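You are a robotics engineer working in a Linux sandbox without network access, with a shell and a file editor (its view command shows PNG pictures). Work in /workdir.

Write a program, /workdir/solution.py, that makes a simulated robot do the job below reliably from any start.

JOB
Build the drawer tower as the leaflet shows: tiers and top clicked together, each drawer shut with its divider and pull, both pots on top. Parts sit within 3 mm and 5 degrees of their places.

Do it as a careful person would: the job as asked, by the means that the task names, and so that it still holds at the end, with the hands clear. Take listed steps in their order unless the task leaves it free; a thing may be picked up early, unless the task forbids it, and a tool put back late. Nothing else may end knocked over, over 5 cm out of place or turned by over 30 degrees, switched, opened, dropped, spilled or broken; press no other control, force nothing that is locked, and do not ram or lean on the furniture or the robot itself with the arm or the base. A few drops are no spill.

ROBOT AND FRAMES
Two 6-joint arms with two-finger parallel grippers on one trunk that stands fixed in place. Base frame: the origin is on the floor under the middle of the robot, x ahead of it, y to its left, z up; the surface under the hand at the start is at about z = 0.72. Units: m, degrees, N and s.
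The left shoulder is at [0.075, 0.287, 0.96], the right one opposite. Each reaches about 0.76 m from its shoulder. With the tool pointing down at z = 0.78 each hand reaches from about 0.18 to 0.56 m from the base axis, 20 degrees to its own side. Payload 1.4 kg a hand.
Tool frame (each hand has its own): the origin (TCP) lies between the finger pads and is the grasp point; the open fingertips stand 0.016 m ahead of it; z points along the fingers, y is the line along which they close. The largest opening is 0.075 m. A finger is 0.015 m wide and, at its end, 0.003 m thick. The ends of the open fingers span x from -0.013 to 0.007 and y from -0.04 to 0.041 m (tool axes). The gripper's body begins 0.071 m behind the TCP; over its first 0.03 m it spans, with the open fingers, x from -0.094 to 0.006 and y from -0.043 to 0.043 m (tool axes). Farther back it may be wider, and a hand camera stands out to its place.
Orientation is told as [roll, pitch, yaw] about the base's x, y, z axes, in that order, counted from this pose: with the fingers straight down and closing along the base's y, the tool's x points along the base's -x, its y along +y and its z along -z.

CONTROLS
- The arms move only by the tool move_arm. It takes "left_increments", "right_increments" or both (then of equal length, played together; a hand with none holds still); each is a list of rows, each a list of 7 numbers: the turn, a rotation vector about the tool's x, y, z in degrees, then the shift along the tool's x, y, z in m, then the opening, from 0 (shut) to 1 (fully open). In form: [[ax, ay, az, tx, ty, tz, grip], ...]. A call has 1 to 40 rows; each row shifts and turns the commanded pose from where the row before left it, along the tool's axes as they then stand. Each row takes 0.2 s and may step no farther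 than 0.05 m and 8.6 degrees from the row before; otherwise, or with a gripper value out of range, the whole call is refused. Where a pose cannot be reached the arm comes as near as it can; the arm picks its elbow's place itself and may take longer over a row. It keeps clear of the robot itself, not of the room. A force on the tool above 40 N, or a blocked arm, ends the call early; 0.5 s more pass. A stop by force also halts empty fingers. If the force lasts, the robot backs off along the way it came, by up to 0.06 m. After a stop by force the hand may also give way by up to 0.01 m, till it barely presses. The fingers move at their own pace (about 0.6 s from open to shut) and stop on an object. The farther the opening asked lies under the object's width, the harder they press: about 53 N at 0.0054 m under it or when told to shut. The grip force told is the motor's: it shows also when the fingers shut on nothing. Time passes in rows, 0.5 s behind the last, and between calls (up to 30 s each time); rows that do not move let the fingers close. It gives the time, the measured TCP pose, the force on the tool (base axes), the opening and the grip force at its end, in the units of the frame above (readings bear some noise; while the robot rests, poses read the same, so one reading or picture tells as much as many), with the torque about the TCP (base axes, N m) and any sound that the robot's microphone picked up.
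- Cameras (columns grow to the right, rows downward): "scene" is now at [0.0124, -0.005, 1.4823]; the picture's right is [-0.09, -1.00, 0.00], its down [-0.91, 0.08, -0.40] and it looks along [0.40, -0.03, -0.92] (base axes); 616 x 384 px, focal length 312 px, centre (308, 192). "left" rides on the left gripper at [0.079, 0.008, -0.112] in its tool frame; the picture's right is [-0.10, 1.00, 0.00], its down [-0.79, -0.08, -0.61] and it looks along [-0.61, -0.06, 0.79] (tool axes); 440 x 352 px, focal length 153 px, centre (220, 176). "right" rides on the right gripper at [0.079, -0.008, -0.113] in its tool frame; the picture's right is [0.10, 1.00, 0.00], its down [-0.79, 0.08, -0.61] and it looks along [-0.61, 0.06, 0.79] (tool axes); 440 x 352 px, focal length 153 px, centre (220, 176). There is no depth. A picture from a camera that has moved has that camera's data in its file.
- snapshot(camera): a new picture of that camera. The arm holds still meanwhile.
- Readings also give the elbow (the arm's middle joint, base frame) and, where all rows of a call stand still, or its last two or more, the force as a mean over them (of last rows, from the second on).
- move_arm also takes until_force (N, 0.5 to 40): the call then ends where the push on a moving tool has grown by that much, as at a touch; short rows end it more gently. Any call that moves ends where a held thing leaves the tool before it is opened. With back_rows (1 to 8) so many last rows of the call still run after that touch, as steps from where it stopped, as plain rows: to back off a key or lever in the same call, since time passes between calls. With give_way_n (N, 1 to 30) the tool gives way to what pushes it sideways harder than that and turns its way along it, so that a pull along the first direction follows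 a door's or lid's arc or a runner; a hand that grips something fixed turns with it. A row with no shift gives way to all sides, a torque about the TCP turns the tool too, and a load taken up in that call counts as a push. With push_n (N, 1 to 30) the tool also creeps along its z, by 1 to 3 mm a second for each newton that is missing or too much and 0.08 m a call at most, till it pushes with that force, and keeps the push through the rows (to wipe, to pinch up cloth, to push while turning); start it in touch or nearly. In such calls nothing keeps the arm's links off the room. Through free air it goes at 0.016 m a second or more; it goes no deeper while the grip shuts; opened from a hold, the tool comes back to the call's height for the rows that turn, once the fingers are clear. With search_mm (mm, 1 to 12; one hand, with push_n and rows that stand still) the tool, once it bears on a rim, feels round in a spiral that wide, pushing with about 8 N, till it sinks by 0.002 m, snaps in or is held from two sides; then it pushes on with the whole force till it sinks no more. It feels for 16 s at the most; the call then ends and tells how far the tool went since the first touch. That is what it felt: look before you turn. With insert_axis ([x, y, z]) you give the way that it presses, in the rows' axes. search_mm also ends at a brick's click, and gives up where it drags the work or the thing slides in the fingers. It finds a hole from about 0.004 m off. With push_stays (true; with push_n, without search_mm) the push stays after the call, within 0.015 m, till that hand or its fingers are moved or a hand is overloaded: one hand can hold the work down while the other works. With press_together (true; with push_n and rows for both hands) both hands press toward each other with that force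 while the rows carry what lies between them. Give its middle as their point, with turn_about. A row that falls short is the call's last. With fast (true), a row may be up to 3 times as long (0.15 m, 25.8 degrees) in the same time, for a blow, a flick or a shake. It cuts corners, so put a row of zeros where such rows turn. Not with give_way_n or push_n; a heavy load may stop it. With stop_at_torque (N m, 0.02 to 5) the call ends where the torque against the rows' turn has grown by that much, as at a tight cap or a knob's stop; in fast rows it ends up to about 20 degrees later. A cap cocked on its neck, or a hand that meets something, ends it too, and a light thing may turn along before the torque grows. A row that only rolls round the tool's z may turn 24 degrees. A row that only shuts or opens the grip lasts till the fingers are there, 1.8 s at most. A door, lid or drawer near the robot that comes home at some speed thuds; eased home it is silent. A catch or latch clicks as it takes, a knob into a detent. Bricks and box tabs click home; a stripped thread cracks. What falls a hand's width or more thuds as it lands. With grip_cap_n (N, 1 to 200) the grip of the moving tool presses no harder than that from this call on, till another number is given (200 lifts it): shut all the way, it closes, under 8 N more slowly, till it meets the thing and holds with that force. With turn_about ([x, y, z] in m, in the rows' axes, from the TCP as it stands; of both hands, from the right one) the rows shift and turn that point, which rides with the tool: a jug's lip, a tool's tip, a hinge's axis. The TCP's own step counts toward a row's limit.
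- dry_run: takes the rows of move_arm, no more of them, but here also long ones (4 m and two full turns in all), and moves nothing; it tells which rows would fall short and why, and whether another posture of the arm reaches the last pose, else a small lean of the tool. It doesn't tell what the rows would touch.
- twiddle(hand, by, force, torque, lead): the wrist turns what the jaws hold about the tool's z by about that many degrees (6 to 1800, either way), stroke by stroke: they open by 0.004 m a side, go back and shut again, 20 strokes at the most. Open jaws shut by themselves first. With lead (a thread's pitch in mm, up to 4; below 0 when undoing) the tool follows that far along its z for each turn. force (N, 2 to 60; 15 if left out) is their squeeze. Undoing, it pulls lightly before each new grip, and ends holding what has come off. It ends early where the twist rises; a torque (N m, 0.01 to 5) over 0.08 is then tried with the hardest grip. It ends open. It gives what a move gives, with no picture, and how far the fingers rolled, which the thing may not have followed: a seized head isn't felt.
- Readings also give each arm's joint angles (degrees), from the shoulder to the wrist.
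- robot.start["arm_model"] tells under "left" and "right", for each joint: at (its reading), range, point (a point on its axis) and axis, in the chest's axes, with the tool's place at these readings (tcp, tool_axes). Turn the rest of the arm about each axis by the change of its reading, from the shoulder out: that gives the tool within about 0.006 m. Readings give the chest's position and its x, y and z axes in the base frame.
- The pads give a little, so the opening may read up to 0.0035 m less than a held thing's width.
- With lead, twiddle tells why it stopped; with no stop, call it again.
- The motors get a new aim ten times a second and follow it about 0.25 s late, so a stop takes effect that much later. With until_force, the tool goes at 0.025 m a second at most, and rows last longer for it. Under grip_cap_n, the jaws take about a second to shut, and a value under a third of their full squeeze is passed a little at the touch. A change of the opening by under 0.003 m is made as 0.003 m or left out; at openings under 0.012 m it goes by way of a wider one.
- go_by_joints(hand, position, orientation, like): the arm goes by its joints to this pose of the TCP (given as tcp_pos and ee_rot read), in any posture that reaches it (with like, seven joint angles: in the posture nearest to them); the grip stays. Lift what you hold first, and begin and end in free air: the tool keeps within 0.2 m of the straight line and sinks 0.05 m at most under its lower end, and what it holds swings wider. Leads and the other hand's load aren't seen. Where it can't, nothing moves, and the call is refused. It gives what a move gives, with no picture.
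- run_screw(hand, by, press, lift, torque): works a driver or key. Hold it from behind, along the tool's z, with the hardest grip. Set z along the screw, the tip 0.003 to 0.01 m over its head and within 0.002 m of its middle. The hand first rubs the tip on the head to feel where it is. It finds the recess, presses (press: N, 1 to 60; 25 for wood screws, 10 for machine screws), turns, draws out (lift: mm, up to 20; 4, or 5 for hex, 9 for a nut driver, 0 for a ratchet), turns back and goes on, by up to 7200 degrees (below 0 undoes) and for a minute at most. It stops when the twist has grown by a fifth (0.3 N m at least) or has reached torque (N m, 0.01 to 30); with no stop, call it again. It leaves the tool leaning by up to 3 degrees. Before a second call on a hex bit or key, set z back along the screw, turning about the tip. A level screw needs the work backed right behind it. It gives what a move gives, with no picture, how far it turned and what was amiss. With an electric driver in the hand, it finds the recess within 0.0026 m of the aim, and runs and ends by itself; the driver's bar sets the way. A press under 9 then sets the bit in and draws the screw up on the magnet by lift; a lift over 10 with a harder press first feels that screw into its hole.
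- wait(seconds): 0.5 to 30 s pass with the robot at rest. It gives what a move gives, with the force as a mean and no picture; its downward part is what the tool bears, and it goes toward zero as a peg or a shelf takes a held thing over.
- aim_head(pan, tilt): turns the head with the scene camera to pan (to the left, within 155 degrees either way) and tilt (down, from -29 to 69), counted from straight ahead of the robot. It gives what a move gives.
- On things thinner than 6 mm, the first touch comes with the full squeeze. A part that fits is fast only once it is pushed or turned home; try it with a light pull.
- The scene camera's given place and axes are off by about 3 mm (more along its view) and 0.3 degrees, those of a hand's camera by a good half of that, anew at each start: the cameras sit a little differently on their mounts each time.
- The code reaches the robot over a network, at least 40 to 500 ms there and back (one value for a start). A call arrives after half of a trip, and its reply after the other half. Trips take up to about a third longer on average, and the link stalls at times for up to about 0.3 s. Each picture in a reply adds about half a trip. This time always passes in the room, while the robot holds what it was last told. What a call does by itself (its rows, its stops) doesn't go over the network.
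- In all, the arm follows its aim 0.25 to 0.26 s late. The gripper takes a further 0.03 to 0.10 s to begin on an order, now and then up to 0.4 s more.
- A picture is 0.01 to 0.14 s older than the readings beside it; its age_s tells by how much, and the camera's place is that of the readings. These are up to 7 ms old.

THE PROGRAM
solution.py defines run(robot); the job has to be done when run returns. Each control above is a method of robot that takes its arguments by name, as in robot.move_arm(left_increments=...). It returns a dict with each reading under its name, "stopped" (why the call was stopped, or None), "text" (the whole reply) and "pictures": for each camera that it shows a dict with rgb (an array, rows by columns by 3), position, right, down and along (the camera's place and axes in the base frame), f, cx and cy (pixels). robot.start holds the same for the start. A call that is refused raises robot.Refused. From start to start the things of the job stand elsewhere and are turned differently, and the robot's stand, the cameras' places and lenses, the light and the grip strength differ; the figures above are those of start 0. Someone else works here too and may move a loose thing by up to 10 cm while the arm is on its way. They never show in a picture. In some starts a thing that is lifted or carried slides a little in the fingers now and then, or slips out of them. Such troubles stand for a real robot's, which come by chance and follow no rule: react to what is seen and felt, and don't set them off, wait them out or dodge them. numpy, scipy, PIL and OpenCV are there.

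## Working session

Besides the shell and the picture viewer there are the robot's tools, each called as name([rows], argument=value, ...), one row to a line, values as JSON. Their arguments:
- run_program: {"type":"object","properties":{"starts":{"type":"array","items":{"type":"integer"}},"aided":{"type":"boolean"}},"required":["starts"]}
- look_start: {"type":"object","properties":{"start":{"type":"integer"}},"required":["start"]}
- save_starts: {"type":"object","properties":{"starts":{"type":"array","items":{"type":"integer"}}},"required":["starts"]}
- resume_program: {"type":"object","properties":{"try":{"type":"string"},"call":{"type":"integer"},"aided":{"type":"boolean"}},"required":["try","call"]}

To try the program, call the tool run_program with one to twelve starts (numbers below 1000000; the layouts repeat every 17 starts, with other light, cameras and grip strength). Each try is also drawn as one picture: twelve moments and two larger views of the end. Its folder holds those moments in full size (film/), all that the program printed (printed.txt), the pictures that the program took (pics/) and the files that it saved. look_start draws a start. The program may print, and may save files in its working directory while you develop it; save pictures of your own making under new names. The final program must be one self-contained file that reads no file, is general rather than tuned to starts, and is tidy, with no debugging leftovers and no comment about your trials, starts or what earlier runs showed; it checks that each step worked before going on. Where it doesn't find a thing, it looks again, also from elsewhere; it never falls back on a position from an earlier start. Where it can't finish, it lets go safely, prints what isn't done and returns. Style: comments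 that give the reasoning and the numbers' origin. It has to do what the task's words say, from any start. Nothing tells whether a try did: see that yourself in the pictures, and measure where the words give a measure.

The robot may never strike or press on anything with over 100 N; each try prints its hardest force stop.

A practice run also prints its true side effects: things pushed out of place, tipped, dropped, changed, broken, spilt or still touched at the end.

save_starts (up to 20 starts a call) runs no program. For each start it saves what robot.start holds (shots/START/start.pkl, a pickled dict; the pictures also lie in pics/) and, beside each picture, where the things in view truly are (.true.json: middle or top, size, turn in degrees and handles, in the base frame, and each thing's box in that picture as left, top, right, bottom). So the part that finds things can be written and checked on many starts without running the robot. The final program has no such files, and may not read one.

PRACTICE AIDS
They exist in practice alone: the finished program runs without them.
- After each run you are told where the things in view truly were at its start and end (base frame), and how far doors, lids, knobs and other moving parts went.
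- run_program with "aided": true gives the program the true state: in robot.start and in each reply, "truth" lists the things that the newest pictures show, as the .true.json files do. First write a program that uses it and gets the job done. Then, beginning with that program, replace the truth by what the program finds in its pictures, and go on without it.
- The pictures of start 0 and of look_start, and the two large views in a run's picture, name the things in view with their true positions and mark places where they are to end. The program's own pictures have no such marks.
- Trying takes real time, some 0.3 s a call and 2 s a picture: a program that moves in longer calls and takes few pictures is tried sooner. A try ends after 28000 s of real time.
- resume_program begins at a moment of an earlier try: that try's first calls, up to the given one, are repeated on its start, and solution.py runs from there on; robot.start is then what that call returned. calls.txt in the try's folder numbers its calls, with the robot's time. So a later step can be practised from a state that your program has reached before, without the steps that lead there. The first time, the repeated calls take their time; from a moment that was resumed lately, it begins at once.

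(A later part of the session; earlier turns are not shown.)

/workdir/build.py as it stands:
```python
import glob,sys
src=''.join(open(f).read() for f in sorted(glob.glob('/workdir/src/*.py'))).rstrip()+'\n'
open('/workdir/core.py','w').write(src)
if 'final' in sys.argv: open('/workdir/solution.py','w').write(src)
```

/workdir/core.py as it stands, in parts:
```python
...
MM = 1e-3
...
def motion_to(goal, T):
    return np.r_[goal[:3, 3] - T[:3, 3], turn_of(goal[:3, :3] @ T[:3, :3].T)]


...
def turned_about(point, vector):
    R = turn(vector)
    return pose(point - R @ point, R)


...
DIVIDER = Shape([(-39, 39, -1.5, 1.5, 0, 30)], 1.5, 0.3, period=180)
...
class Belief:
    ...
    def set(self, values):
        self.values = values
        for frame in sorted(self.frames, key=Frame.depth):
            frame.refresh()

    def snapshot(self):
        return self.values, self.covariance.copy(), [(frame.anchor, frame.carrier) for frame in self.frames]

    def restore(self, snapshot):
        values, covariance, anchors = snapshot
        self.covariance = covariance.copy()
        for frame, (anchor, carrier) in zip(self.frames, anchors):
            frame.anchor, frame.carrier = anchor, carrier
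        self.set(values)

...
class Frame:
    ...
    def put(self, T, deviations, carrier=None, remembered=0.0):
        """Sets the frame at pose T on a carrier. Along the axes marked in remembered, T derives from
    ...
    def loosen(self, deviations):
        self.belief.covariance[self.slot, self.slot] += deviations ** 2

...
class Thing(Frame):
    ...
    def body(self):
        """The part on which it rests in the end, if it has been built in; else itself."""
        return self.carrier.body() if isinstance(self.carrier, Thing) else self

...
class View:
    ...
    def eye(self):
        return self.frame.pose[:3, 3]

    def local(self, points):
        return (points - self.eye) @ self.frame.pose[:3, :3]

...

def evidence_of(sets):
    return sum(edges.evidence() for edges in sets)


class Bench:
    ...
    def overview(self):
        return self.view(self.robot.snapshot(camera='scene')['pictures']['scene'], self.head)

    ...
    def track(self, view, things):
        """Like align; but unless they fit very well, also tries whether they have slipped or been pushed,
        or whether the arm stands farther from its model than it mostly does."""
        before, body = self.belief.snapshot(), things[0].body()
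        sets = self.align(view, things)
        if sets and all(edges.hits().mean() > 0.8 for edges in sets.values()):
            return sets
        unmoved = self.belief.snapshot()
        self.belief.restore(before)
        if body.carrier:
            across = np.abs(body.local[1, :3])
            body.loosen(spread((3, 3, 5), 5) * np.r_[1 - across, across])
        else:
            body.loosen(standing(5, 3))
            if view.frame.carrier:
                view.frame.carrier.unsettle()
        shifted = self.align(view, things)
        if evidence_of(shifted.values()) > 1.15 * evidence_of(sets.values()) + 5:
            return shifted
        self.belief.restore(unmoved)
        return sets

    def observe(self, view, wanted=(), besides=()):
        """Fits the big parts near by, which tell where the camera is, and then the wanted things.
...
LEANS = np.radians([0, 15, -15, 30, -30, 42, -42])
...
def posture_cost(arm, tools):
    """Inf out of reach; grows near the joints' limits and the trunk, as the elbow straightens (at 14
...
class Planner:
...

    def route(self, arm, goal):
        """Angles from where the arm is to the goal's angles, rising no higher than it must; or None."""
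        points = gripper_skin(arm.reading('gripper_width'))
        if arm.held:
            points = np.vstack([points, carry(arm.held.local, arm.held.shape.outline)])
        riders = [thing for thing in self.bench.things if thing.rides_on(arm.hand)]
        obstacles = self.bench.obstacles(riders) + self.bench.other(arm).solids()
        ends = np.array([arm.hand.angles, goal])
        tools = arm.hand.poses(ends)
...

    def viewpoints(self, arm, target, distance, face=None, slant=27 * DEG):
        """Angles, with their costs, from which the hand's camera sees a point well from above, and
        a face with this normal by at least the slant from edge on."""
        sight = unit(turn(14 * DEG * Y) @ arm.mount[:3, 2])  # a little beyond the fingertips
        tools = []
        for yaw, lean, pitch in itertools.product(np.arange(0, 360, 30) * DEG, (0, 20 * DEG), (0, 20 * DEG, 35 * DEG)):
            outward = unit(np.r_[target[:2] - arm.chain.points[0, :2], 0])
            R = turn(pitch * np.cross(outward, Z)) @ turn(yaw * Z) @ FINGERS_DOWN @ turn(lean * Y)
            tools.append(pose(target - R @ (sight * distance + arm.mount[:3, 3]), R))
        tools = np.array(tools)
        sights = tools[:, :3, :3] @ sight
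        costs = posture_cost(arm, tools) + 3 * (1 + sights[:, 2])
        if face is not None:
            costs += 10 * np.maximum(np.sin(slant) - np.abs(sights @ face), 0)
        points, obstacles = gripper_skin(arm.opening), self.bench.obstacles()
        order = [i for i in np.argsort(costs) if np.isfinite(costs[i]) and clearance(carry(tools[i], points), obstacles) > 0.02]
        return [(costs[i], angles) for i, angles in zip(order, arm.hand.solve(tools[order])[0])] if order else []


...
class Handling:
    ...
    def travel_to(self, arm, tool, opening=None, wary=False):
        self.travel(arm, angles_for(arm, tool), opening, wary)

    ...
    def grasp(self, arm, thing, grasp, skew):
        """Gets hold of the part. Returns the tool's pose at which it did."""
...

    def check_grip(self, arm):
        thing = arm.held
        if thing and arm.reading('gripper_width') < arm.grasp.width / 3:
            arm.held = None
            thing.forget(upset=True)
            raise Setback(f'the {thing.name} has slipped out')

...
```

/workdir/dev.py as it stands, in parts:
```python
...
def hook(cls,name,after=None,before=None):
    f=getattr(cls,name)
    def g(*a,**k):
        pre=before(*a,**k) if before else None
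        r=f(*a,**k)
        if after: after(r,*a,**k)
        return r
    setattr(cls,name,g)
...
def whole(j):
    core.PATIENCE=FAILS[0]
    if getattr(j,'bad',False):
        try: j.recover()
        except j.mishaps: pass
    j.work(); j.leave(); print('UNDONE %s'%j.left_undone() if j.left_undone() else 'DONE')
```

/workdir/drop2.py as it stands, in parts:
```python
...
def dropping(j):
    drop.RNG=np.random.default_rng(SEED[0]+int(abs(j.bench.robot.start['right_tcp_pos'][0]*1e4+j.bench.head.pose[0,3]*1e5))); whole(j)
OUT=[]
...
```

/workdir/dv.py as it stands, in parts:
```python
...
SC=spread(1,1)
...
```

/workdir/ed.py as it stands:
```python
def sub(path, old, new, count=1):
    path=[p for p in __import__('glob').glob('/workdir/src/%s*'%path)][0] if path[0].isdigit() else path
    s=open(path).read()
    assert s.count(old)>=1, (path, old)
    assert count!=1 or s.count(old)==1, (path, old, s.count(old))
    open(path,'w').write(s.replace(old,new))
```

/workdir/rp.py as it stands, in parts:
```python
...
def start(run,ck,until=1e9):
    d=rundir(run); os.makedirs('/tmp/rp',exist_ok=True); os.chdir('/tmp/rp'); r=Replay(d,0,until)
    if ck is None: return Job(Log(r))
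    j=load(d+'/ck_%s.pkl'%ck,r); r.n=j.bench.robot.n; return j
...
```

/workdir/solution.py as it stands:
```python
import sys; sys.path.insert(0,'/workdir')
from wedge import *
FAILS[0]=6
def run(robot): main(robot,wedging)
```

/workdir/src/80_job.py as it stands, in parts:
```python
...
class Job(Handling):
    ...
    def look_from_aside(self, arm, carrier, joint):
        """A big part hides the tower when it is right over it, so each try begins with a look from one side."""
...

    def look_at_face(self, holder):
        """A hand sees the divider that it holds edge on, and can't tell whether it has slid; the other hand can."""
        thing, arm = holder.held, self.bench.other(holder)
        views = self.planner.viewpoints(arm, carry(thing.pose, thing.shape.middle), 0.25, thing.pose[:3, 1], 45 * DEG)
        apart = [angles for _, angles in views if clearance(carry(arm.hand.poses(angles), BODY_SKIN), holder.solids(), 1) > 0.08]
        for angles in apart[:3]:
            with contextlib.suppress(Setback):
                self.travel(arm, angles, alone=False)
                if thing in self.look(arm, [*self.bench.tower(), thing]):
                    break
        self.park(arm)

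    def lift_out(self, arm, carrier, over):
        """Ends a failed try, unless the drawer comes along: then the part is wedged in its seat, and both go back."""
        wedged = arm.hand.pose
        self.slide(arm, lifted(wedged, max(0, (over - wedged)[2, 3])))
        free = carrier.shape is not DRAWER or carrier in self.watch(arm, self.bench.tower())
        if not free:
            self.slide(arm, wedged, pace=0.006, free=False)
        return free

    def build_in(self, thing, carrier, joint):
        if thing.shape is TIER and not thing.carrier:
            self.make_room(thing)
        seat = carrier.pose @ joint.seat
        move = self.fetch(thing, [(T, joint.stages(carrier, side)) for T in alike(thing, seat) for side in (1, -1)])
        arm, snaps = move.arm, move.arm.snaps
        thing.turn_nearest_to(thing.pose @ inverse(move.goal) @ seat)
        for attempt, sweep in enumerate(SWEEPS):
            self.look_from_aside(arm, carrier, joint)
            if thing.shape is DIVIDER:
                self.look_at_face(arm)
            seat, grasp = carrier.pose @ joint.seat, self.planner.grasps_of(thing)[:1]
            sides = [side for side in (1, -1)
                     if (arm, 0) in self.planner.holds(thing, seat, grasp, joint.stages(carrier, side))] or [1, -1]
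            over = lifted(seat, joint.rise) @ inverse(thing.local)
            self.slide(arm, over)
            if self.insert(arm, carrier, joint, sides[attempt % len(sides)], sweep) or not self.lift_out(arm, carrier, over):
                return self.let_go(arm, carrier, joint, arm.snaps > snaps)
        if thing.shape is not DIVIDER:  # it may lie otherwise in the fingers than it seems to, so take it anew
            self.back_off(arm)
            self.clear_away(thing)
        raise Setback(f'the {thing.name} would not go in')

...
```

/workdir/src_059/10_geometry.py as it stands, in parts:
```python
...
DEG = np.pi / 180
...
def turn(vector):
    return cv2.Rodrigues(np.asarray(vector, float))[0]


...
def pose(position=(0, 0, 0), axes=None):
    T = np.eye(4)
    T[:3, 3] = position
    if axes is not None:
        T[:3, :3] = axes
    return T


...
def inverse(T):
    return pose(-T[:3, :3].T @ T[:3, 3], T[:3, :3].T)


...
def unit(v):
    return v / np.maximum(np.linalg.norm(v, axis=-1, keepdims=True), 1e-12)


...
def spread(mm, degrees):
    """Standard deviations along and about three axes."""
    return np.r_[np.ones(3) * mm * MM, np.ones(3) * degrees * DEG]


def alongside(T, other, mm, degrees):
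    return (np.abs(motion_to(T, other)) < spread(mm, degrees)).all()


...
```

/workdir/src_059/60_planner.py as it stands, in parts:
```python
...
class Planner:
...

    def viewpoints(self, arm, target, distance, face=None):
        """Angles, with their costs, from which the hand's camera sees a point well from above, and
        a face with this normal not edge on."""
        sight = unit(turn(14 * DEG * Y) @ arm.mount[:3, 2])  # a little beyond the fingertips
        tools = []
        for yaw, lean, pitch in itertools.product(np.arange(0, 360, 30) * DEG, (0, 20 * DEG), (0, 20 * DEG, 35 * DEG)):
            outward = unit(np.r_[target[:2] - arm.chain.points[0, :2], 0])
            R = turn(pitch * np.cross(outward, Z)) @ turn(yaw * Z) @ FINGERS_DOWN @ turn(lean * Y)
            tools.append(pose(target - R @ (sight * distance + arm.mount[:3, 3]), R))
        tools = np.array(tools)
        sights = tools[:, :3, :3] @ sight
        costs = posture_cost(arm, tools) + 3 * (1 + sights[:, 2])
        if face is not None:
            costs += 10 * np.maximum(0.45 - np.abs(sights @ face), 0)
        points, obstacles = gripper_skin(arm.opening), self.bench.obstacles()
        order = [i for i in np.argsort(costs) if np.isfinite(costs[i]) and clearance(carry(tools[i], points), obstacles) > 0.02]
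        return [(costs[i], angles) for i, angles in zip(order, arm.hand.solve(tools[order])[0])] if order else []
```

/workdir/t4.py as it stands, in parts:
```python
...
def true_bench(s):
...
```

View /workdir/v/a.png

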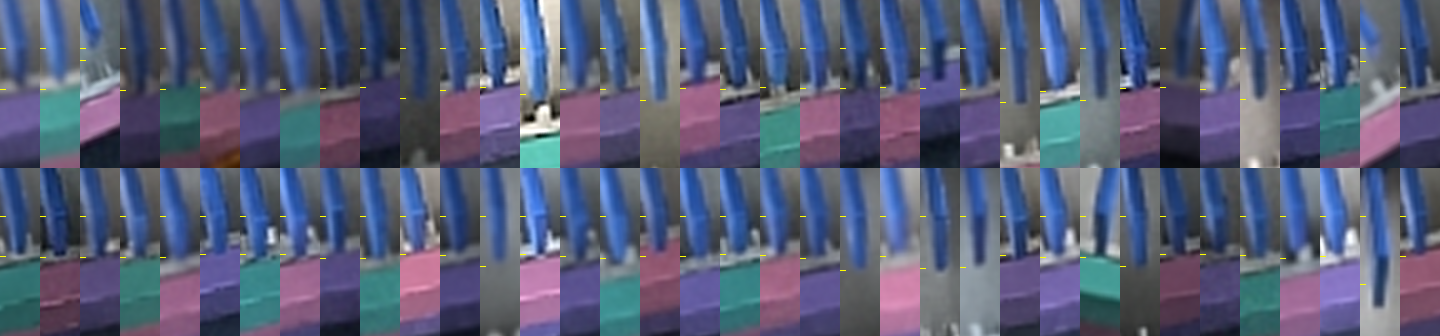

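```bash
cd /workdir; python3 - <<'F'
from ed import sub
import re
sub('60','''    def viewpoints(self, arm, target, distance, face=None, slant=27 * DEG):
        """Angles, with their costs, from which the hand's camera sees a point well from above, and
        a face with this normal by at least the slant from edge on."""''','''    def viewpoints(self, arm, target, distance, face=None):
        """Angles, with their costs, from which the hand's camera sees a point well from above, and
        a face with this normal not edge on."""''')
sub('60','''np.maximum(np.sin(slant) - np.abs(sights @ face), 0)''','''np.maximum(0.45 - np.abs(sights @ face), 0)''')
s=open('src/80_job.py').read()
a=s.index('    def look_at_face'); b=s.index('    def lift_out')
s=s[:a]+s[b:]
s=s.replace('''            self.look_from_aside(arm, carrier, joint)
            if thing.shape is DIVIDER:
                self.look_at_face(arm)
''','''            if thing.shape is DIVIDER:
                self.show(arm)
            self.look_from_aside(arm, carrier, joint)
''')
open('src/80_job.py','w').write(s)
sub('60','''    def route(self, arm, goal):''','''    def showing(self, arm):
        """A tool pose, well over the tower, that turns the face of the held divider to the head's camera."""
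        poses = np.array([pose((x, y, 1.0), turn(lean * Y) @ turn(yaw * Z) @ turn(pitch * Y)) for x, y, lean, yaw, pitch in
                          itertools.product((0.28, 0.34), (-0.1, 0, 0.1), np.radians([15, 30]), np.radians([90, -90]), LEANS)])
        tools, sights = poses @ inverse(arm.held.local), unit(poses[:, :3, 3] - self.bench.head.pose[:3, 3])
        return tools[np.argmin(posture_cost(arm, tools) + 3 * tools[:, 2, 2] - 3 * np.abs((sights * poses[:, :3, 1]).sum(1)))]

    def route(self, arm, goal):''')
sub('70','''    def check_grip(self, arm):''','''    def show(self, arm):
        """A hand sees the divider that it holds edge on, so the head's camera has to tell whether it has slid.
        That is coarser than what was known before, and is only taken up if it differs."""
        thing, bench = arm.held, self.bench
        self.travel_to(arm, self.planner.showing(arm))
        before, believed = bench.belief.snapshot(), thing.local
        thing.loosen(sliding(thing))
        if thing not in bench.observe(bench.overview(), [thing]) or alongside(thing.local, believed, 4, 2):
            bench.belief.restore(before)

    def check_grip(self, arm):''')
sub('50','''            across = np.abs(body.local[1, :3])
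            body.loosen(spread((3, 3, 5), 5) * np.r_[1 - across, across])
''','''            body.loosen(sliding(body))
''')
sub('50','''def evidence_of(sets):''','''def sliding(thing):
    """The deviations of a held part that may have slid between the pads."""
    across = np.abs(thing.local[1, :3])
    return spread((3, 3, 5), 5) * np.r_[1 - across, across]


def evidence_of(sets):''')
F
python3 build.py; grep -n -A6 'def alongside' src/10_geometry.py
cat > e7.py <<'F'
from t4 import *
np.set_printoptions(precision=2,suppress=True)
b=true_bench(0); P=Planner(b); d=b.dividers[0]
for arm in b.arms:
  for g in P.grasps[DIVIDER][::3]:
    d.put(arm.hand.pose@inverse(g.pose),np.zeros(6),arm.hand); arm.held=d; T=P.showing(arm); D=T@d.local
    print(arm.side,g.pose[:3,2],'->',T[:3,3],'z',T[:3,2],'x',T[:3,0],'cost',posture_cost(arm,T[None]),'face %.2f'%(unit(D[:3,3]-b.head.pose[:3,3])@D[:3,1]))
F
python3 e7.py
```

```text
113:def alongside(T, other, mm, degrees):
114-    return (np.abs(motion_to(T, other)) < spread(mm, degrees)).all()
115-
116-
117-def turned_about(point, vector):
118-    R = turn(vector)
119-    return pose(point - R @ point, R)
left [ 0.  0. -1.] -> [ 0.29 -0.08  1.03] z [-0.37 -0.67 -0.64] x [-0.33  0.74 -0.58] cost [0.] face -0.84
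left [-0.26  0.   -0.97] -> [0.29 0.03 1.02] z [-0.23 -0.45 -0.86] x [-0.12  0.89 -0.44] cost [0.74] face 0.69
left [ 0.5   0.   -0.87] -> [0.29 0.12 1.03] z [-0.18 -0.71 -0.68] x [ 0.18 -0.71  0.68] cost [0.38] face 0.68
left [ 0.5   0.   -0.87] -> [ 0.29 -0.08  1.02] z [-0.35 -0.71 -0.61] x [-0.35  0.71 -0.61] cost [0.] face 0.84
left [-0.67  0.   -0.74] -> [ 0.3  -0.1   1.03] z [-0.37 -0.67 -0.64] x [-0.33  0.74 -0.58] cost [0.03] face -0.84
left [ 0.  0. -1.] -> [ 0.29 -0.08  1.02] z [-0.37 -0.67 -0.64] x [-0.33  0.74 -0.58] cost [0.] face 0.84
left [-0.26  0.   -0.97] -> [ 0.29 -0.08  1.02] z [-0.35 -0.71 -0.61] x [-0.35  0.71 -0.61] cost [0.] face -0.84
left [-0.5   0.   -0.87] -> [0.29 0.12 1.03] z [-0.18 -0.71 -0.68] x [ 0.18 -0.71  0.68] cost [0.24] face -0.68
left [ 0.67  0.   -0.74] -> [0.29 0.11 1.03] z [-0.19 -0.67 -0.72] x [ 0.17 -0.74  0.65] cost [0.34] face 0.68
left [ 0.67  0.   -0.74] -> [ 0.3  -0.09  1.03] z [-0.37 -0.67 -0.64] x [-0.33  0.74 -0.58] cost [0.02] face 0.84
left [ 0.26  0.   -0.97] -> [0.29 0.03 1.02] z [-0.23 -0.45 -0.86] x [-0.12  0.89 -0.44] cost [0.74] face -0.69
left [ 0.26  0.   -0.97] -> [ 0.3  -0.09  1.03] z [-0.35 -0.71 -0.61] x [-0.35  0.71 -0.61] cost [0.] face 0.84
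left [-0.5   0.   -0.87] -> [ 0.29 -0.08  1.02] z [-0.35 -0.71 -0.61] x [-0.35  0.71 -0.61] cost [0.] face -0.84
left [-0.67  0.   -0.74] -> [0.35 0.13 1.03] z [-0.14 -0.84 -0.53] x [ 0.22 -0.54  0.81] cost [0.08] face -0.74
right [ 0.  0. -1.] -> [0.29 0.08 1.03] z [-0.37  0.67 -0.64] x [-0.33 -0.74 -0.58] cost [0.] face 0.84
right [-0.26  0.   -0.97] -> [ 0.29 -0.03  1.02] z [-0.23  0.45 -0.86] x [-0.12 -0.89 -0.44] cost [0.74] face -0.69
right [ 0.5   0.   -0.87] -> [ 0.29 -0.12  1.03] z [-0.18  0.71 -0.68] x [0.18 0.71 0.68] cost [0.37] face -0.68
right [ 0.5   0.   -0.87] -> [0.29 0.08 1.02] z [-0.35  0.71 -0.61] x [-0.35 -0.71 -0.61] cost [0.] face -0.84
right [-0.67  0.   -0.74] -> [0.3  0.1  1.03] z [-0.37  0.67 -0.64] x [-0.33 -0.74 -0.58] cost [0.03] face 0.84
right [ 0.  0. -1.] -> [0.29 0.08 1.02] z [-0.37  0.67 -0.64] x [-0.33 -0.74 -0.58] cost [0.] face -0.84
right [-0.26  0.   -0.97] -> [0.29 0.08 1.02] z [-0.35  0.71 -0.61] x [-0.35 -0.71 -0.61] cost [0.] face 0.84
right [-0.5   0.   -0.87] -> [ 0.29 -0.12  1.03] z [-0.18  0.71 -0.68] x [0.18 0.71 0.68] cost [0.23] face 0.68
right [ 0.67  0.   -0.74] -> [ 0.29 -0.11  1.03] z [-0.19  0.67 -0.72] x [0.17 0.74 0.65] cost [0.33] face -0.68
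right [ 0.67  0.   -0.74] -> [0.3  0.09 1.03] z [-0.37  0.67 -0.64] x [-0.33 -0.74 -0.58] cost [0.02] face -0.84
right [ 0.26  0.   -0.97] -> [ 0.29 -0.03  1.02] z [-0.23  0.45 -0.86] x [-0.12 -0.89 -0.44] cost [0.74] face 0.69
right [ 0.26  0.   -0.97] -> [0.3  0.09 1.03] z [-0.35  0.71 -0.61] x [-0.35 -0.71 -0.61] cost [0.] face -0.84
right [-0.5   0.   -0.87] -> [0.29 0.08 1.02] z [-0.35  0.71 -0.61] x [-0.35 -0.71 -0.61] cost [0.] face 0.84
right [-0.67  0.   -0.74] -> [ 0.35 -0.13  1.03] z [-0.14  0.84 -0.53] x [0.22 0.54 0.81] cost [0.08] face 0.75
```

```bash
cd /workdir; python3 - <<'F'
from ed import sub
sub('60','''        poses = np.array([pose((x, y, 1.0), turn(lean * Y) @ turn(yaw * Z) @ turn(pitch * Y)) for x, y, lean, yaw, pitch in
                          itertools.product((0.28, 0.34), (-0.1, 0, 0.1), np.radians([15, 30]), np.radians([90, -90]), LEANS)])
''','''        choices = itertools.product((0.28, 0.34), (-0.1, 0, 0.1), np.radians([15, 30]), np.radians([90, -90]), LEANS)
        poses = np.array([pose((x, y, 0.94), turn(lean * Y) @ turn(yaw * Z) @ turn(pitch * Y))
                          for x, y, lean, yaw, pitch in choices])
''')
F
python3 build.py; python3 e7.py | tail -14 | cut -c1-140
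cat > wedge.py <<'F'
"""dev: the whole job with a wrong belief of how some dividers lie in the fingers"""
from dev import *
import drop2; drop2.P=dict.fromkeys(drop2.P,0)
DONE=set(); RNG=np.random.default_rng(1); TRUE={}; SHARE=[.5]
def _w(r,j,t,goals,waiting=()):
    if goals and t.shape is DIVIDER and id(t) not in DONE:
        DONE.add(id(t)); g=r.arm.grasp.pose; a=RNG.choice([-1,1])*RNG.uniform(3,9); x=RNG.uniform(-4,4); z=RNG.uniform(0,5); TRUE[id(t)]=t.local
        if RNG.random()<SHARE[0]: t.put(t.pose@turned_about(g[:3,3]+.01*g[:3,2],np.array([0,a*DEG,0]))@pose((x*MM,0,z*MM)),np.zeros(6),t.carrier,remembered=1); print('DROP-like: belief off by %.1f deg %.1f %.1f mm'%(a,x,z))
hook(Job,'fetch',_w)
hook(Job,'lift_out',lambda r,*a:r or print('!! WEDGED'))
def err(t): return (motion_to(inverse(TRUE[id(t)])@t.local,np.eye(4))/SC).round(1)
def _o(r,b,v,wanted=(),besides=()):
    if v.frame is b.head and len(wanted)==1 and id(wanted[0]) in TRUE: print(' SHOWN n=%d'%b.robot.n,wanted[0] in r,'err',err(wanted[0]))
hook(Bench,'observe',_o)
hook(Job,'show',lambda r,j,arm:print(' SHOW kept err',err(arm.held)))
def wedging(j):
    global RNG
    RNG=np.random.default_rng(int(abs(j.bench.robot.start['right_tcp_pos'][0]*1e4+j.bench.head.pose[0,3]*1e5))); whole(j)
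F
```

```text
right [ 0.  0. -1.] -> [ 0.35 -0.01  0.97] z [-0.22  0.5  -0.84] x [-0.13 -0.87 -0.48] cost [0.04] face 0.72
right [-0.26  0.   -0.97] -> [ 0.35 -0.03  0.96] z [-0.23  0.45 -0.86] x [-0.12 -0.89 -0.44] cost [0.08] face -0.72
right [ 0.5   0.   -0.87] -> [ 0.35 -0.12  0.97] z [-0.22  0.5  -0.84] x [0.13 0.87 0.48] cost [0.1] face -0.71
right [ 0.5   0.   -0.87] -> [ 0.35 -0.02  0.97] z [-0.22  0.5  -0.84] x [-0.13 -0.87 -0.48] cost [0.06] face -0.72
right [-0.67  0.   -0.74] -> [0.29 0.01 0.97] z [-0.23  0.45 -0.86] x [-0.12 -0.89 -0.44] cost [0.] face 0.66
right [ 0.  0. -1.] -> [ 0.35 -0.02  0.97] z [-0.22  0.5  -0.84] x [-0.13 -0.87 -0.48] cost [0.01] face -0.72
right [-0.26  0.   -0.97] -> [ 0.35 -0.01  0.97] z [-0.22  0.5  -0.84] x [-0.13 -0.87 -0.48] cost [0.03] face 0.72
right [-0.5   0.   -0.87] -> [ 0.35 -0.11  0.97] z [-0.22  0.5  -0.84] x [0.13 0.87 0.48] cost [0.17] face 0.71
right [ 0.67  0.   -0.74] -> [ 0.35 -0.1   0.97] z [-0.23  0.45 -0.86] x [0.12 0.89 0.44] cost [0.36] face -0.71
right [ 0.67  0.   -0.74] -> [ 0.29 -0.    0.97] z [-0.23  0.45 -0.86] x [-0.12 -0.89 -0.44] cost [0.] face -0.66
right [ 0.26  0.   -0.97] -> [ 0.35 -0.03  0.96] z [-0.23  0.45 -0.86] x [-0.12 -0.89 -0.44] cost [0.08] face 0.72
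right [ 0.26  0.   -0.97] -> [ 0.35 -0.13  0.96] z [-0.23  0.45 -0.86] x [0.12 0.89 0.44] cost [0.1] face 0.71
right [-0.5   0.   -0.87] -> [ 0.35 -0.02  0.97] z [-0.22  0.5  -0.84] x [-0.13 -0.87 -0.48] cost [0.06] face 0.72
right [-0.67  0.   -0.74] -> [ 0.35 -0.11  0.98] z [-0.23  0.45 -0.86] x [0.12 0.89 0.44] cost [0.25] face 0.71
```

run_program(starts=[13,7,5,3], aided=true)

```text
start 13: the program ran to its end; ended at 685 s after 443 calls; force stops 0; side effects: none; picture: runs/061_start13/film.png
truly, at the start (base frame, m): drawer tier middle [0.469, -0.072, 0.751], turned -90.0 degrees; drawer pull middle [0.274, -0.203, 0.736], turned 42.0 degrees; small drawer middle [0.305, 0.135, 0.743], turned 60.0 degrees; drawer divider middle [0.524, -0.372, 0.741], turned -90.0 degrees; drawer pull middle [0.253, -0.277, 0.736], turned -69.0 degrees; small drawer middle [0.313, -0.121, 0.743], turned 92.0 degrees; drawer divider middle [0.472, -0.372, 0.741], turned -90.0 degrees; drawer divider middle [0.42, -0.371, 0.741], turned -90.0 degrees; drawer pull middle [0.361, -0.332, 0.736], turned 134.0 degrees; small drawer middle [0.31, 0.288, 0.743], turned 125.0 degrees; pen cup middle [0.346, -0.22, 0.756], turned 127.0 degrees; clip pot middle [0.301, -0.033, 0.743], turned -98.0 degrees; drawer tier middle [0.463, 0.342, 0.751], turned 176.0 degrees; drawer tier middle [0.514, 0.076, 0.751], turned 48.0 degrees; top tray middle [0.54, -0.226, 0.736], turned -94.0 degrees; work board middle [0.399, -0.071, 0.727], turned -90.0 degrees
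truly, at the end (base frame, m): drawer tier middle [0.348, -0.02, 0.751], turned -46.0 degrees; drawer pull middle [0.3, -0.067, 0.757], turned -46.0 degrees; small drawer middle [0.347, -0.022, 0.75], turned -46.0 degrees; drawer pull middle [0.3, -0.067, 0.802], turned -45.0 degrees; small drawer middle [0.347, -0.022, 0.839], turned -45.0 degrees; drawer pull middle [0.3, -0.067, 0.846], turned -45.0 degrees; small drawer middle [0.347, -0.022, 0.795], turned -45.0 degrees; pen cup middle [0.354, 0.014, 0.898], turned -143.0 degrees; clip pot middle [0.342, -0.054, 0.885], turned -46.0 degrees; drawer tier middle [0.348, -0.02, 0.795], turned -45.0 degrees; drawer tier middle [0.348, -0.02, 0.839], turned -45.0 degrees; top tray middle [0.348, -0.02, 0.869], turned -45.0 degrees

start 7: the program ran to its end; ended at 820 s after 463 calls; force stops 0; side effects: none; picture: runs/061_start7/film.png
truly, at the start (base frame, m): drawer tier middle [0.43, 0.02, 0.751], turned -90.0 degrees; drawer pull middle [0.322, -0.204, 0.736], turned 60.0 degrees; small drawer middle [0.275, 0.2, 0.743], turned -94.0 degrees; drawer divider middle [0.485, -0.28, 0.741], turned -90.0 degrees; drawer pull middle [0.292, -0.256, 0.736], turned -81.0 degrees; small drawer middle [0.271, -0.016, 0.743], turned 34.0 degrees; drawer divider middle [0.433, -0.28, 0.741], turned -90.0 degrees; drawer divider middle [0.381, -0.28, 0.741], turned -90.0 degrees; drawer pull middle [0.186, -0.317, 0.736], turned -33.0 degrees; small drawer middle [0.222, 0.399, 0.743], turned -4.0 degrees; pen cup middle [0.215, -0.197, 0.756], turned 2.0 degrees; clip pot middle [0.257, 0.106, 0.743], turned -82.0 degrees; drawer tier middle [0.453, 0.426, 0.751], turned 103.0 degrees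; drawer tier middle [0.468, 0.179, 0.751], turned -109.0 degrees; top tray middle [0.463, -0.112, 0.736], turned 98.0 degrees; work board middle [0.36, 0.02, 0.727], turned -90.0 degrees
truly, at the end (base frame, m): drawer tier middle [0.346, -0.019, 0.751], turned -46.0 degrees; drawer pull middle [0.298, -0.064, 0.757], turned -46.0 degrees; small drawer middle [0.345, -0.019, 0.75], turned -46.0 degrees; drawer pull middle [0.298, -0.065, 0.802], turned -46.0 degrees; small drawer middle [0.345, -0.019, 0.795], turned -46.0 degrees; drawer pull middle [0.298, -0.065, 0.846], turned -45.0 degrees; small drawer middle [0.345, -0.02, 0.839], turned -45.0 degrees; pen cup middle [0.352, 0.016, 0.898], turned -89.0 degrees; clip pot middle [0.341, -0.053, 0.885], turned -46.0 degrees; drawer tier middle [0.346, -0.019, 0.795], turned -46.0 degrees; drawer tier middle [0.346, -0.019, 0.839], turned -45.0 degrees; top tray middle [0.346, -0.019, 0.869], turned -46.0 degrees

start 5: the program ran to its end; ended at 840 s after 429 calls; force stops 0; side effects: none; picture: runs/061_start5/film.png
truly, at the start (base frame, m): drawer tier middle [0.431, 0.018, 0.751], turned 14.0 degrees; drawer pull middle [0.313, -0.175, 0.736], turned 175.0 degrees; small drawer middle [0.254, 0.242, 0.743], turned -9.0 degrees; drawer divider middle [0.484, -0.274, 0.741], turned -92.0 degrees; drawer pull middle [0.306, -0.29, 0.736], turned -107.0 degrees; small drawer middle [0.263, -0.021, 0.743], turned -88.0 degrees; drawer divider middle [0.432, -0.272, 0.741], turned -92.0 degrees; drawer divider middle [0.38, -0.27, 0.741], turned -92.0 degrees; drawer pull middle [0.264, -0.266, 0.736], turned -2.0 degrees; small drawer middle [0.287, 0.398, 0.743], turned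 63.0 degrees; pen cup middle [0.218, -0.164, 0.756], turned -148.0 degrees; clip pot middle [0.291, 0.125, 0.743], turned 93.0 degrees; drawer tier middle [0.463, 0.406, 0.751], turned 16.0 degrees; drawer tier middle [0.46, 0.182, 0.751], turned -88.0 degrees; top tray middle [0.449, -0.132, 0.736], turned -96.0 degrees; work board middle [0.37, 0.031, 0.727], turned -92.0 degrees
truly, at the end (base frame, m): drawer tier middle [0.348, -0.019, 0.751], turned -45.0 degrees; drawer pull middle [0.3, -0.066, 0.757], turned -45.0 degrees; small drawer middle [0.347, -0.02, 0.75], turned -45.0 degrees; drawer pull middle [0.301, -0.066, 0.846], turned -45.0 degrees; small drawer middle [0.347, -0.02, 0.795], turned -45.0 degrees; drawer pull middle [0.3, -0.066, 0.802], turned -45.0 degrees; small drawer middle [0.347, -0.02, 0.839], turned -45.0 degrees; pen cup middle [0.353, 0.015, 0.898], turned 31.0 degrees; clip pot middle [0.342, -0.053, 0.885], turned 135.0 degrees; drawer tier middle [0.348, -0.019, 0.795], turned -45.0 degrees; drawer tier middle [0.348, -0.019, 0.839], turned -45.0 degrees; top tray middle [0.348, -0.019, 0.869], turned -45.0 degrees

start 3: the program ran to its end; ended at 769 s after 444 calls; force stops 0; side effects: none; picture: runs/061_start3/film.png
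truly, at the start (base frame, m): drawer tier middle [0.48, -0.08, 0.751], turned -90.0 degrees; drawer pull middle [0.297, -0.324, 0.736], turned -65.0 degrees; small drawer middle [0.296, 0.156, 0.743], turned -134.0 degrees; drawer divider middle [0.535, -0.38, 0.741], turned -90.0 degrees; drawer pull middle [0.286, -0.411, 0.736], turned -28.0 degrees; small drawer middle [0.305, -0.135, 0.743], turned -86.0 degrees; drawer divider middle [0.483, -0.38, 0.741], turned -90.0 degrees; drawer divider middle [0.431, -0.38, 0.741], turned -90.0 degrees; drawer pull middle [0.377, -0.267, 0.736], turned 31.0 degrees; small drawer middle [0.302, 0.328, 0.743], turned 159.0 degrees; pen cup middle [0.247, -0.253, 0.756], turned 140.0 degrees; clip pot middle [0.358, -0.037, 0.743], turned 63.0 degrees; drawer tier middle [0.534, 0.246, 0.751], turned -152.0 degrees; drawer tier middle [0.495, 0.075, 0.751], turned -86.0 degrees; top tray middle [0.545, -0.22, 0.736], turned -111.0 degrees; work board middle [0.41, -0.08, 0.727], turned -90.0 degrees
truly, at the end (base frame, m): drawer tier middle [0.342, -0.024, 0.751], turned -45.0 degrees; drawer pull middle [0.296, -0.072, 0.802], turned -45.0 degrees; small drawer middle [0.342, -0.026, 0.795], turned -45.0 degrees; drawer pull middle [0.295, -0.072, 0.846], turned -45.0 degrees; small drawer middle [0.341, -0.025, 0.75], turned -45.0 degrees; drawer pull middle [0.295, -0.071, 0.757], turned -45.0 degrees; small drawer middle [0.342, -0.026, 0.839], turned -45.0 degrees; pen cup middle [0.348, 0.009, 0.898], turned 95.0 degrees; clip pot middle [0.337, -0.058, 0.885], turned -45.0 degrees; drawer tier middle [0.342, -0.024, 0.795], turned -45.0 degrees; drawer tier middle [0.342, -0.024, 0.839], turned -45.0 degrees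; top tray middle [0.342, -0.024, 0.869], turned -45.0 degrees
```

```bash
cd /workdir; grep -E 'DROP-like|SHOWN|SHOW kept|insert divider|WEDGED|SETBACK|built divider|DONE' runs/061_start*/log.txt | cut -c1-220
```

```text
runs/061_start13/log.txt: SHOWN n=135 True err [-0.2  0.   0.5 -0.2 -0.6  0.2]
runs/061_start13/log.txt: SHOW kept err [ 0.  0.  0. -0. -0. -0.]
runs/061_start13/log.txt: insert divider 1 OK [ 0.1  0.5  0.6 -0.  -0.  -0.2] true [0.  0.7 1.5 0. ] tilt 0
runs/061_start13/log.txt: built divider [ 0.   0.3 -0.  -0.1  0.   0.1] true [0.  0.7 0.5 0. ] tilt 0
runs/061_start13/log.txt: SHOWN n=247 True err [ 0.5  0.  -0.3 -0.4 -0.2  0.3]
runs/061_start13/log.txt: SHOW kept err [ 0. -0.  0.  0. -0.  0.]
runs/061_start13/log.txt: insert divider 1 OK [-0.5  0.5 -0.3 -0.3  0.1 -0.2] true [-0.7  0.  -0.5  0. ] tilt 0
runs/061_start13/log.txt: built divider [ 0.   0.3 -0.  -0.1  0.   0. ] true [-0.7  0.  -0.5  0. ] tilt 0
runs/061_start13/log.txt:DROP-like: belief off by -8.4 deg 3.8 4.2 mm
runs/061_start13/log.txt: SHOWN n=343 True err [   2.9    0.2    2.2   -0.2    0.2 -179.8]
runs/061_start13/log.txt: SHOW kept err [   2.9    0.2    2.2   -0.2    0.2 -179.8]
runs/061_start13/log.txt: insert divider 1 OK [-1.6  0.5  1.2 -0.2  0.1 -0.3] true [0.  0.7 0.5 0. ] tilt 1
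runs/061_start13/log.txt: built divider [ 0.   0.4 -0.   0.5  0.   0.3] true [ 0.   0.7 -0.5  0. ] tilt 0
runs/061_start13/log.txt:DONE
runs/061_start3/log.txt: SHOWN n=135 True err [ 1.7 -0.   0.3 -0.2  0.5  0. ]
runs/061_start3/log.txt: SHOW kept err [ 0. -0.  0.  0. -0.  0.]
runs/061_start3/log.txt: insert divider 1 OK [ 0.   0.3 -0.4 -0.2 -0.1 -0.2] true [0.  0.7 0.5 0. ] tilt 0
runs/061_start3/log.txt: built divider [-0.   0.3  0.   0.2 -0.   0.1] true [0.  0.7 0.5 0. ] tilt 0
runs/061_start3/log.txt: SHOWN n=238 True err [ 1.3 -0.   1.1  0.1  0.3 -0. ]
runs/061_start3/log.txt: SHOW kept err [ 0. -0.  0. -0.  0. -0.]
runs/061_start3/log.txt: insert divider 1 OK [-0.5  0.4 -0.6 -0.1 -0.1 -0.1] true [-0.7  0.  -0.5  0. ] tilt 0
runs/061_start3/log.txt: built divider [ 0.   0.3 -0.  -0.   0.   0.1] true [-0.7  0.  -0.5  0. ] tilt 0
runs/061_start3/log.txt:DROP-like: belief off by -6.3 deg 0.2 2.0 mm
runs/061_start3/log.txt: SHOWN n=351 True err [ 0.   0.1  1.6  0.2 -0.7 -0. ]
runs/061_start3/log.txt: SHOW kept err [ 0.   0.1  1.6  0.2 -0.7 -0. ]
runs/061_start3/log.txt: insert divider 1 OK [-0.1  0.2  0.7 -0.2 -0.  -0.1] true [-0.7  0.   0.5  0. ] tilt 1
runs/061_start3/log.txt: built divider [-0.   0.2  0.  -0.   0.   0. ] true [-0.  -0.7 -0.5  0. ] tilt 0
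runs/061_start3/log.txt:DONE
runs/061_start5/log.txt:DROP-like: belief off by -8.7 deg -2.6 4.9 mm
runs/061_start5/log.txt: SHOWN n=114 True err [-0.2 -0.   1.6 -0.1 -1.3 -0.2]
runs/061_start5/log.txt: SHOW kept err [-0.2 -0.   1.6 -0.1 -1.3 -0.2]
runs/061_start5/log.txt: insert divider 1 OK [-0.3  0.4  1.8 -0.5 -0.1  0.1] true [0.  0.7 1.5 0. ] tilt 1
runs/061_start5/log.txt: built divider [ 0.   0.2 -0.   2.7  0.   0. ] true [0.  0.7 0.5 0. ] tilt 0
runs/061_start5/log.txt: SHOWN n=240 True err [ 0.3  0.   0.7 -0.1 -0.5  0.2]
runs/061_start5/log.txt: SHOW kept err [ 0. -0.  0.  0.  0.  0.]
runs/061_start5/log.txt: insert divider 1 OK [-1.   0.3  0.   0.1  0.2 -0.1] true [ 0.   0.7 -0.5  0. ] tilt 0
runs/061_start5/log.txt: built divider [ 0.   0.3 -0.   0.1  0.   0.3] true [ 0.   0.7 -0.5  0. ] tilt 0
runs/061_start5/log.txt:DROP-like: belief off by 6.7 deg -2.0 4.7 mm
runs/061_start5/log.txt: SHOWN n=338 True err [ -0.   -0.   -0.3   1.1  -0.5 179.9]
runs/061_start5/log.txt: SHOW kept err [ -0.   -0.   -0.3   1.1  -0.5 179.9]
runs/061_start5/log.txt: insert divider 1 OK [-0.6  0.5  0.5 -0.1 -0.  -0. ] true [-0.7  0.   0.5  0. ] tilt 1
runs/061_start5/log.txt: built divider [ 0.   0.2 -0.   1.4  0.   0.2] true [-0.7  0.  -0.5  0. ] tilt 0
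runs/061_start5/log.txt:DONE
runs/061_start7/log.txt: SHOWN n=140 True err [ 0.9  0.   2.9  0.  -0.   0.1]
runs/061_start7/log.txt: SHOW kept err [ 0.  0.  0. -0. -0. -0.]
runs/061_start7/log.txt: insert divider 1 OK [-1.5  0.5 -1.3  0.   0.2 -0.1] true [0.  0.7 0.5 0. ] tilt 0
runs/061_start7/log.txt: built divider [-0.   0.3  0.   0.  -0.  -0. ] true [0.  0.7 0.5 0. ] tilt 0
runs/061_start7/log.txt:DROP-like: belief off by 3.8 deg -2.3 0.1 mm
runs/061_start7/log.txt: SHOWN n=233 True err [-0.2 -0.  -0.4 -0.1  0.  -0. ]
runs/061_start7/log.txt: SHOW kept err [-0.2 -0.  -0.4 -0.1  0.  -0. ]
runs/061_start7/log.txt: insert divider 1 OK [-1.4 -0.1 -1.4 -0.4  0.3 -0.2] true [-0.7  0.  -0.5 -1. ] tilt 1
runs/061_start7/log.txt: built divider [-0.   0.1  0.   0.   0.  -0.2] true [-0.7  0.  -0.5 -1. ] tilt 0
runs/061_start7/log.txt: SHOWN n=370 True err [-0.4  0.1  3.1  0.2  0.7  0.1]
runs/061_start7/log.txt: SHOW kept err [-0. -0.  0. -0.  0. -0.]
runs/061_start7/log.txt: insert divider 1 OK [-1.7  0.1 -1.4 -0.7 -0.   0.1] true [0.  0.7 0.5 0. ] tilt 1
runs/061_start7/log.txt: built divider [ 0.   0.1 -0.   0.1  0.   0.1] true [-0.7  0.  -0.5  0. ] tilt 0
runs/061_start7/log.txt:DONE
```

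```bash
cd /workdir; cat wedge.py | head -80; cat mk.sh; wc -l src/*.py
```

```text
"""dev: the whole job with a wrong belief of how some dividers lie in the fingers"""
from dev import *
import drop2; drop2.P=dict.fromkeys(drop2.P,0)
DONE=set(); RNG=np.random.default_rng(1); TRUE={}; SHARE=[.5]
def _w(r,j,t,goals,waiting=()):
    if goals and t.shape is DIVIDER and id(t) not in DONE:
        DONE.add(id(t)); g=r.arm.grasp.pose; a=RNG.choice([-1,1])*RNG.uniform(3,9); x=RNG.uniform(-4,4); z=RNG.uniform(0,5); TRUE[id(t)]=t.local
        if RNG.random()<SHARE[0]: t.put(t.pose@turned_about(g[:3,3]+.01*g[:3,2],np.array([0,a*DEG,0]))@pose((x*MM,0,z*MM)),np.zeros(6),t.carrier,remembered=1); print('DROP-like: belief off by %.1f deg %.1f %.1f mm'%(a,x,z))
hook(Job,'fetch',_w)
hook(Job,'lift_out',lambda r,*a:r or print('!! WEDGED'))
def err(t): return (motion_to(inverse(TRUE[id(t)])@t.local,np.eye(4))/SC).round(1)
def _o(r,b,v,wanted=(),besides=()):
    if v.frame is b.head and len(wanted)==1 and id(wanted[0]) in TRUE: print(' SHOWN n=%d'%b.robot.n,wanted[0] in r,'err',err(wanted[0]))
hook(Bench,'observe',_o)
hook(Job,'show',lambda r,j,arm:print(' SHOW kept err',err(arm.held)))
def wedging(j):
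    global RNG
    RNG=np.random.default_rng(int(abs(j.bench.robot.start['right_tcp_pos'][0]*1e4+j.bench.head.pose[0,3]*1e5))); whole(j)
#!/bin/bash
# mk.sh [RUN:start ck [fails]] : dev solution.py, from the start or from a checkpoint (prints try and call)
cd /workdir; python3 build.py
if [ -n "$1" ]; then r=${1%%:*}; s=${1#*:}; d=runs/$(printf %03d $r)_start$s; ck="'/workdir/$d/ck_$2.pkl'"; grep "checkpoint $2 " $d/log.txt; else ck=None; fi
cat > solution.py <<F
import sys; sys.path.insert(0,'/workdir')
from dev import *
import drop2; drop2.P=dict.fromkeys(drop2.P,0)
FAILS[0]=${3:-4}
def run(robot): main(robot,whole,$ck)
F
   121 src/10_geometry.py
   141 src/20_shapes.py
   121 src/25_belief.py
   340 src/30_vision.py
   274 src/40_arm.py
   297 src/50_bench.py
   429 src/60_planner.py
   342 src/70_handling.py
   454 src/80_job.py
  2519 total
```

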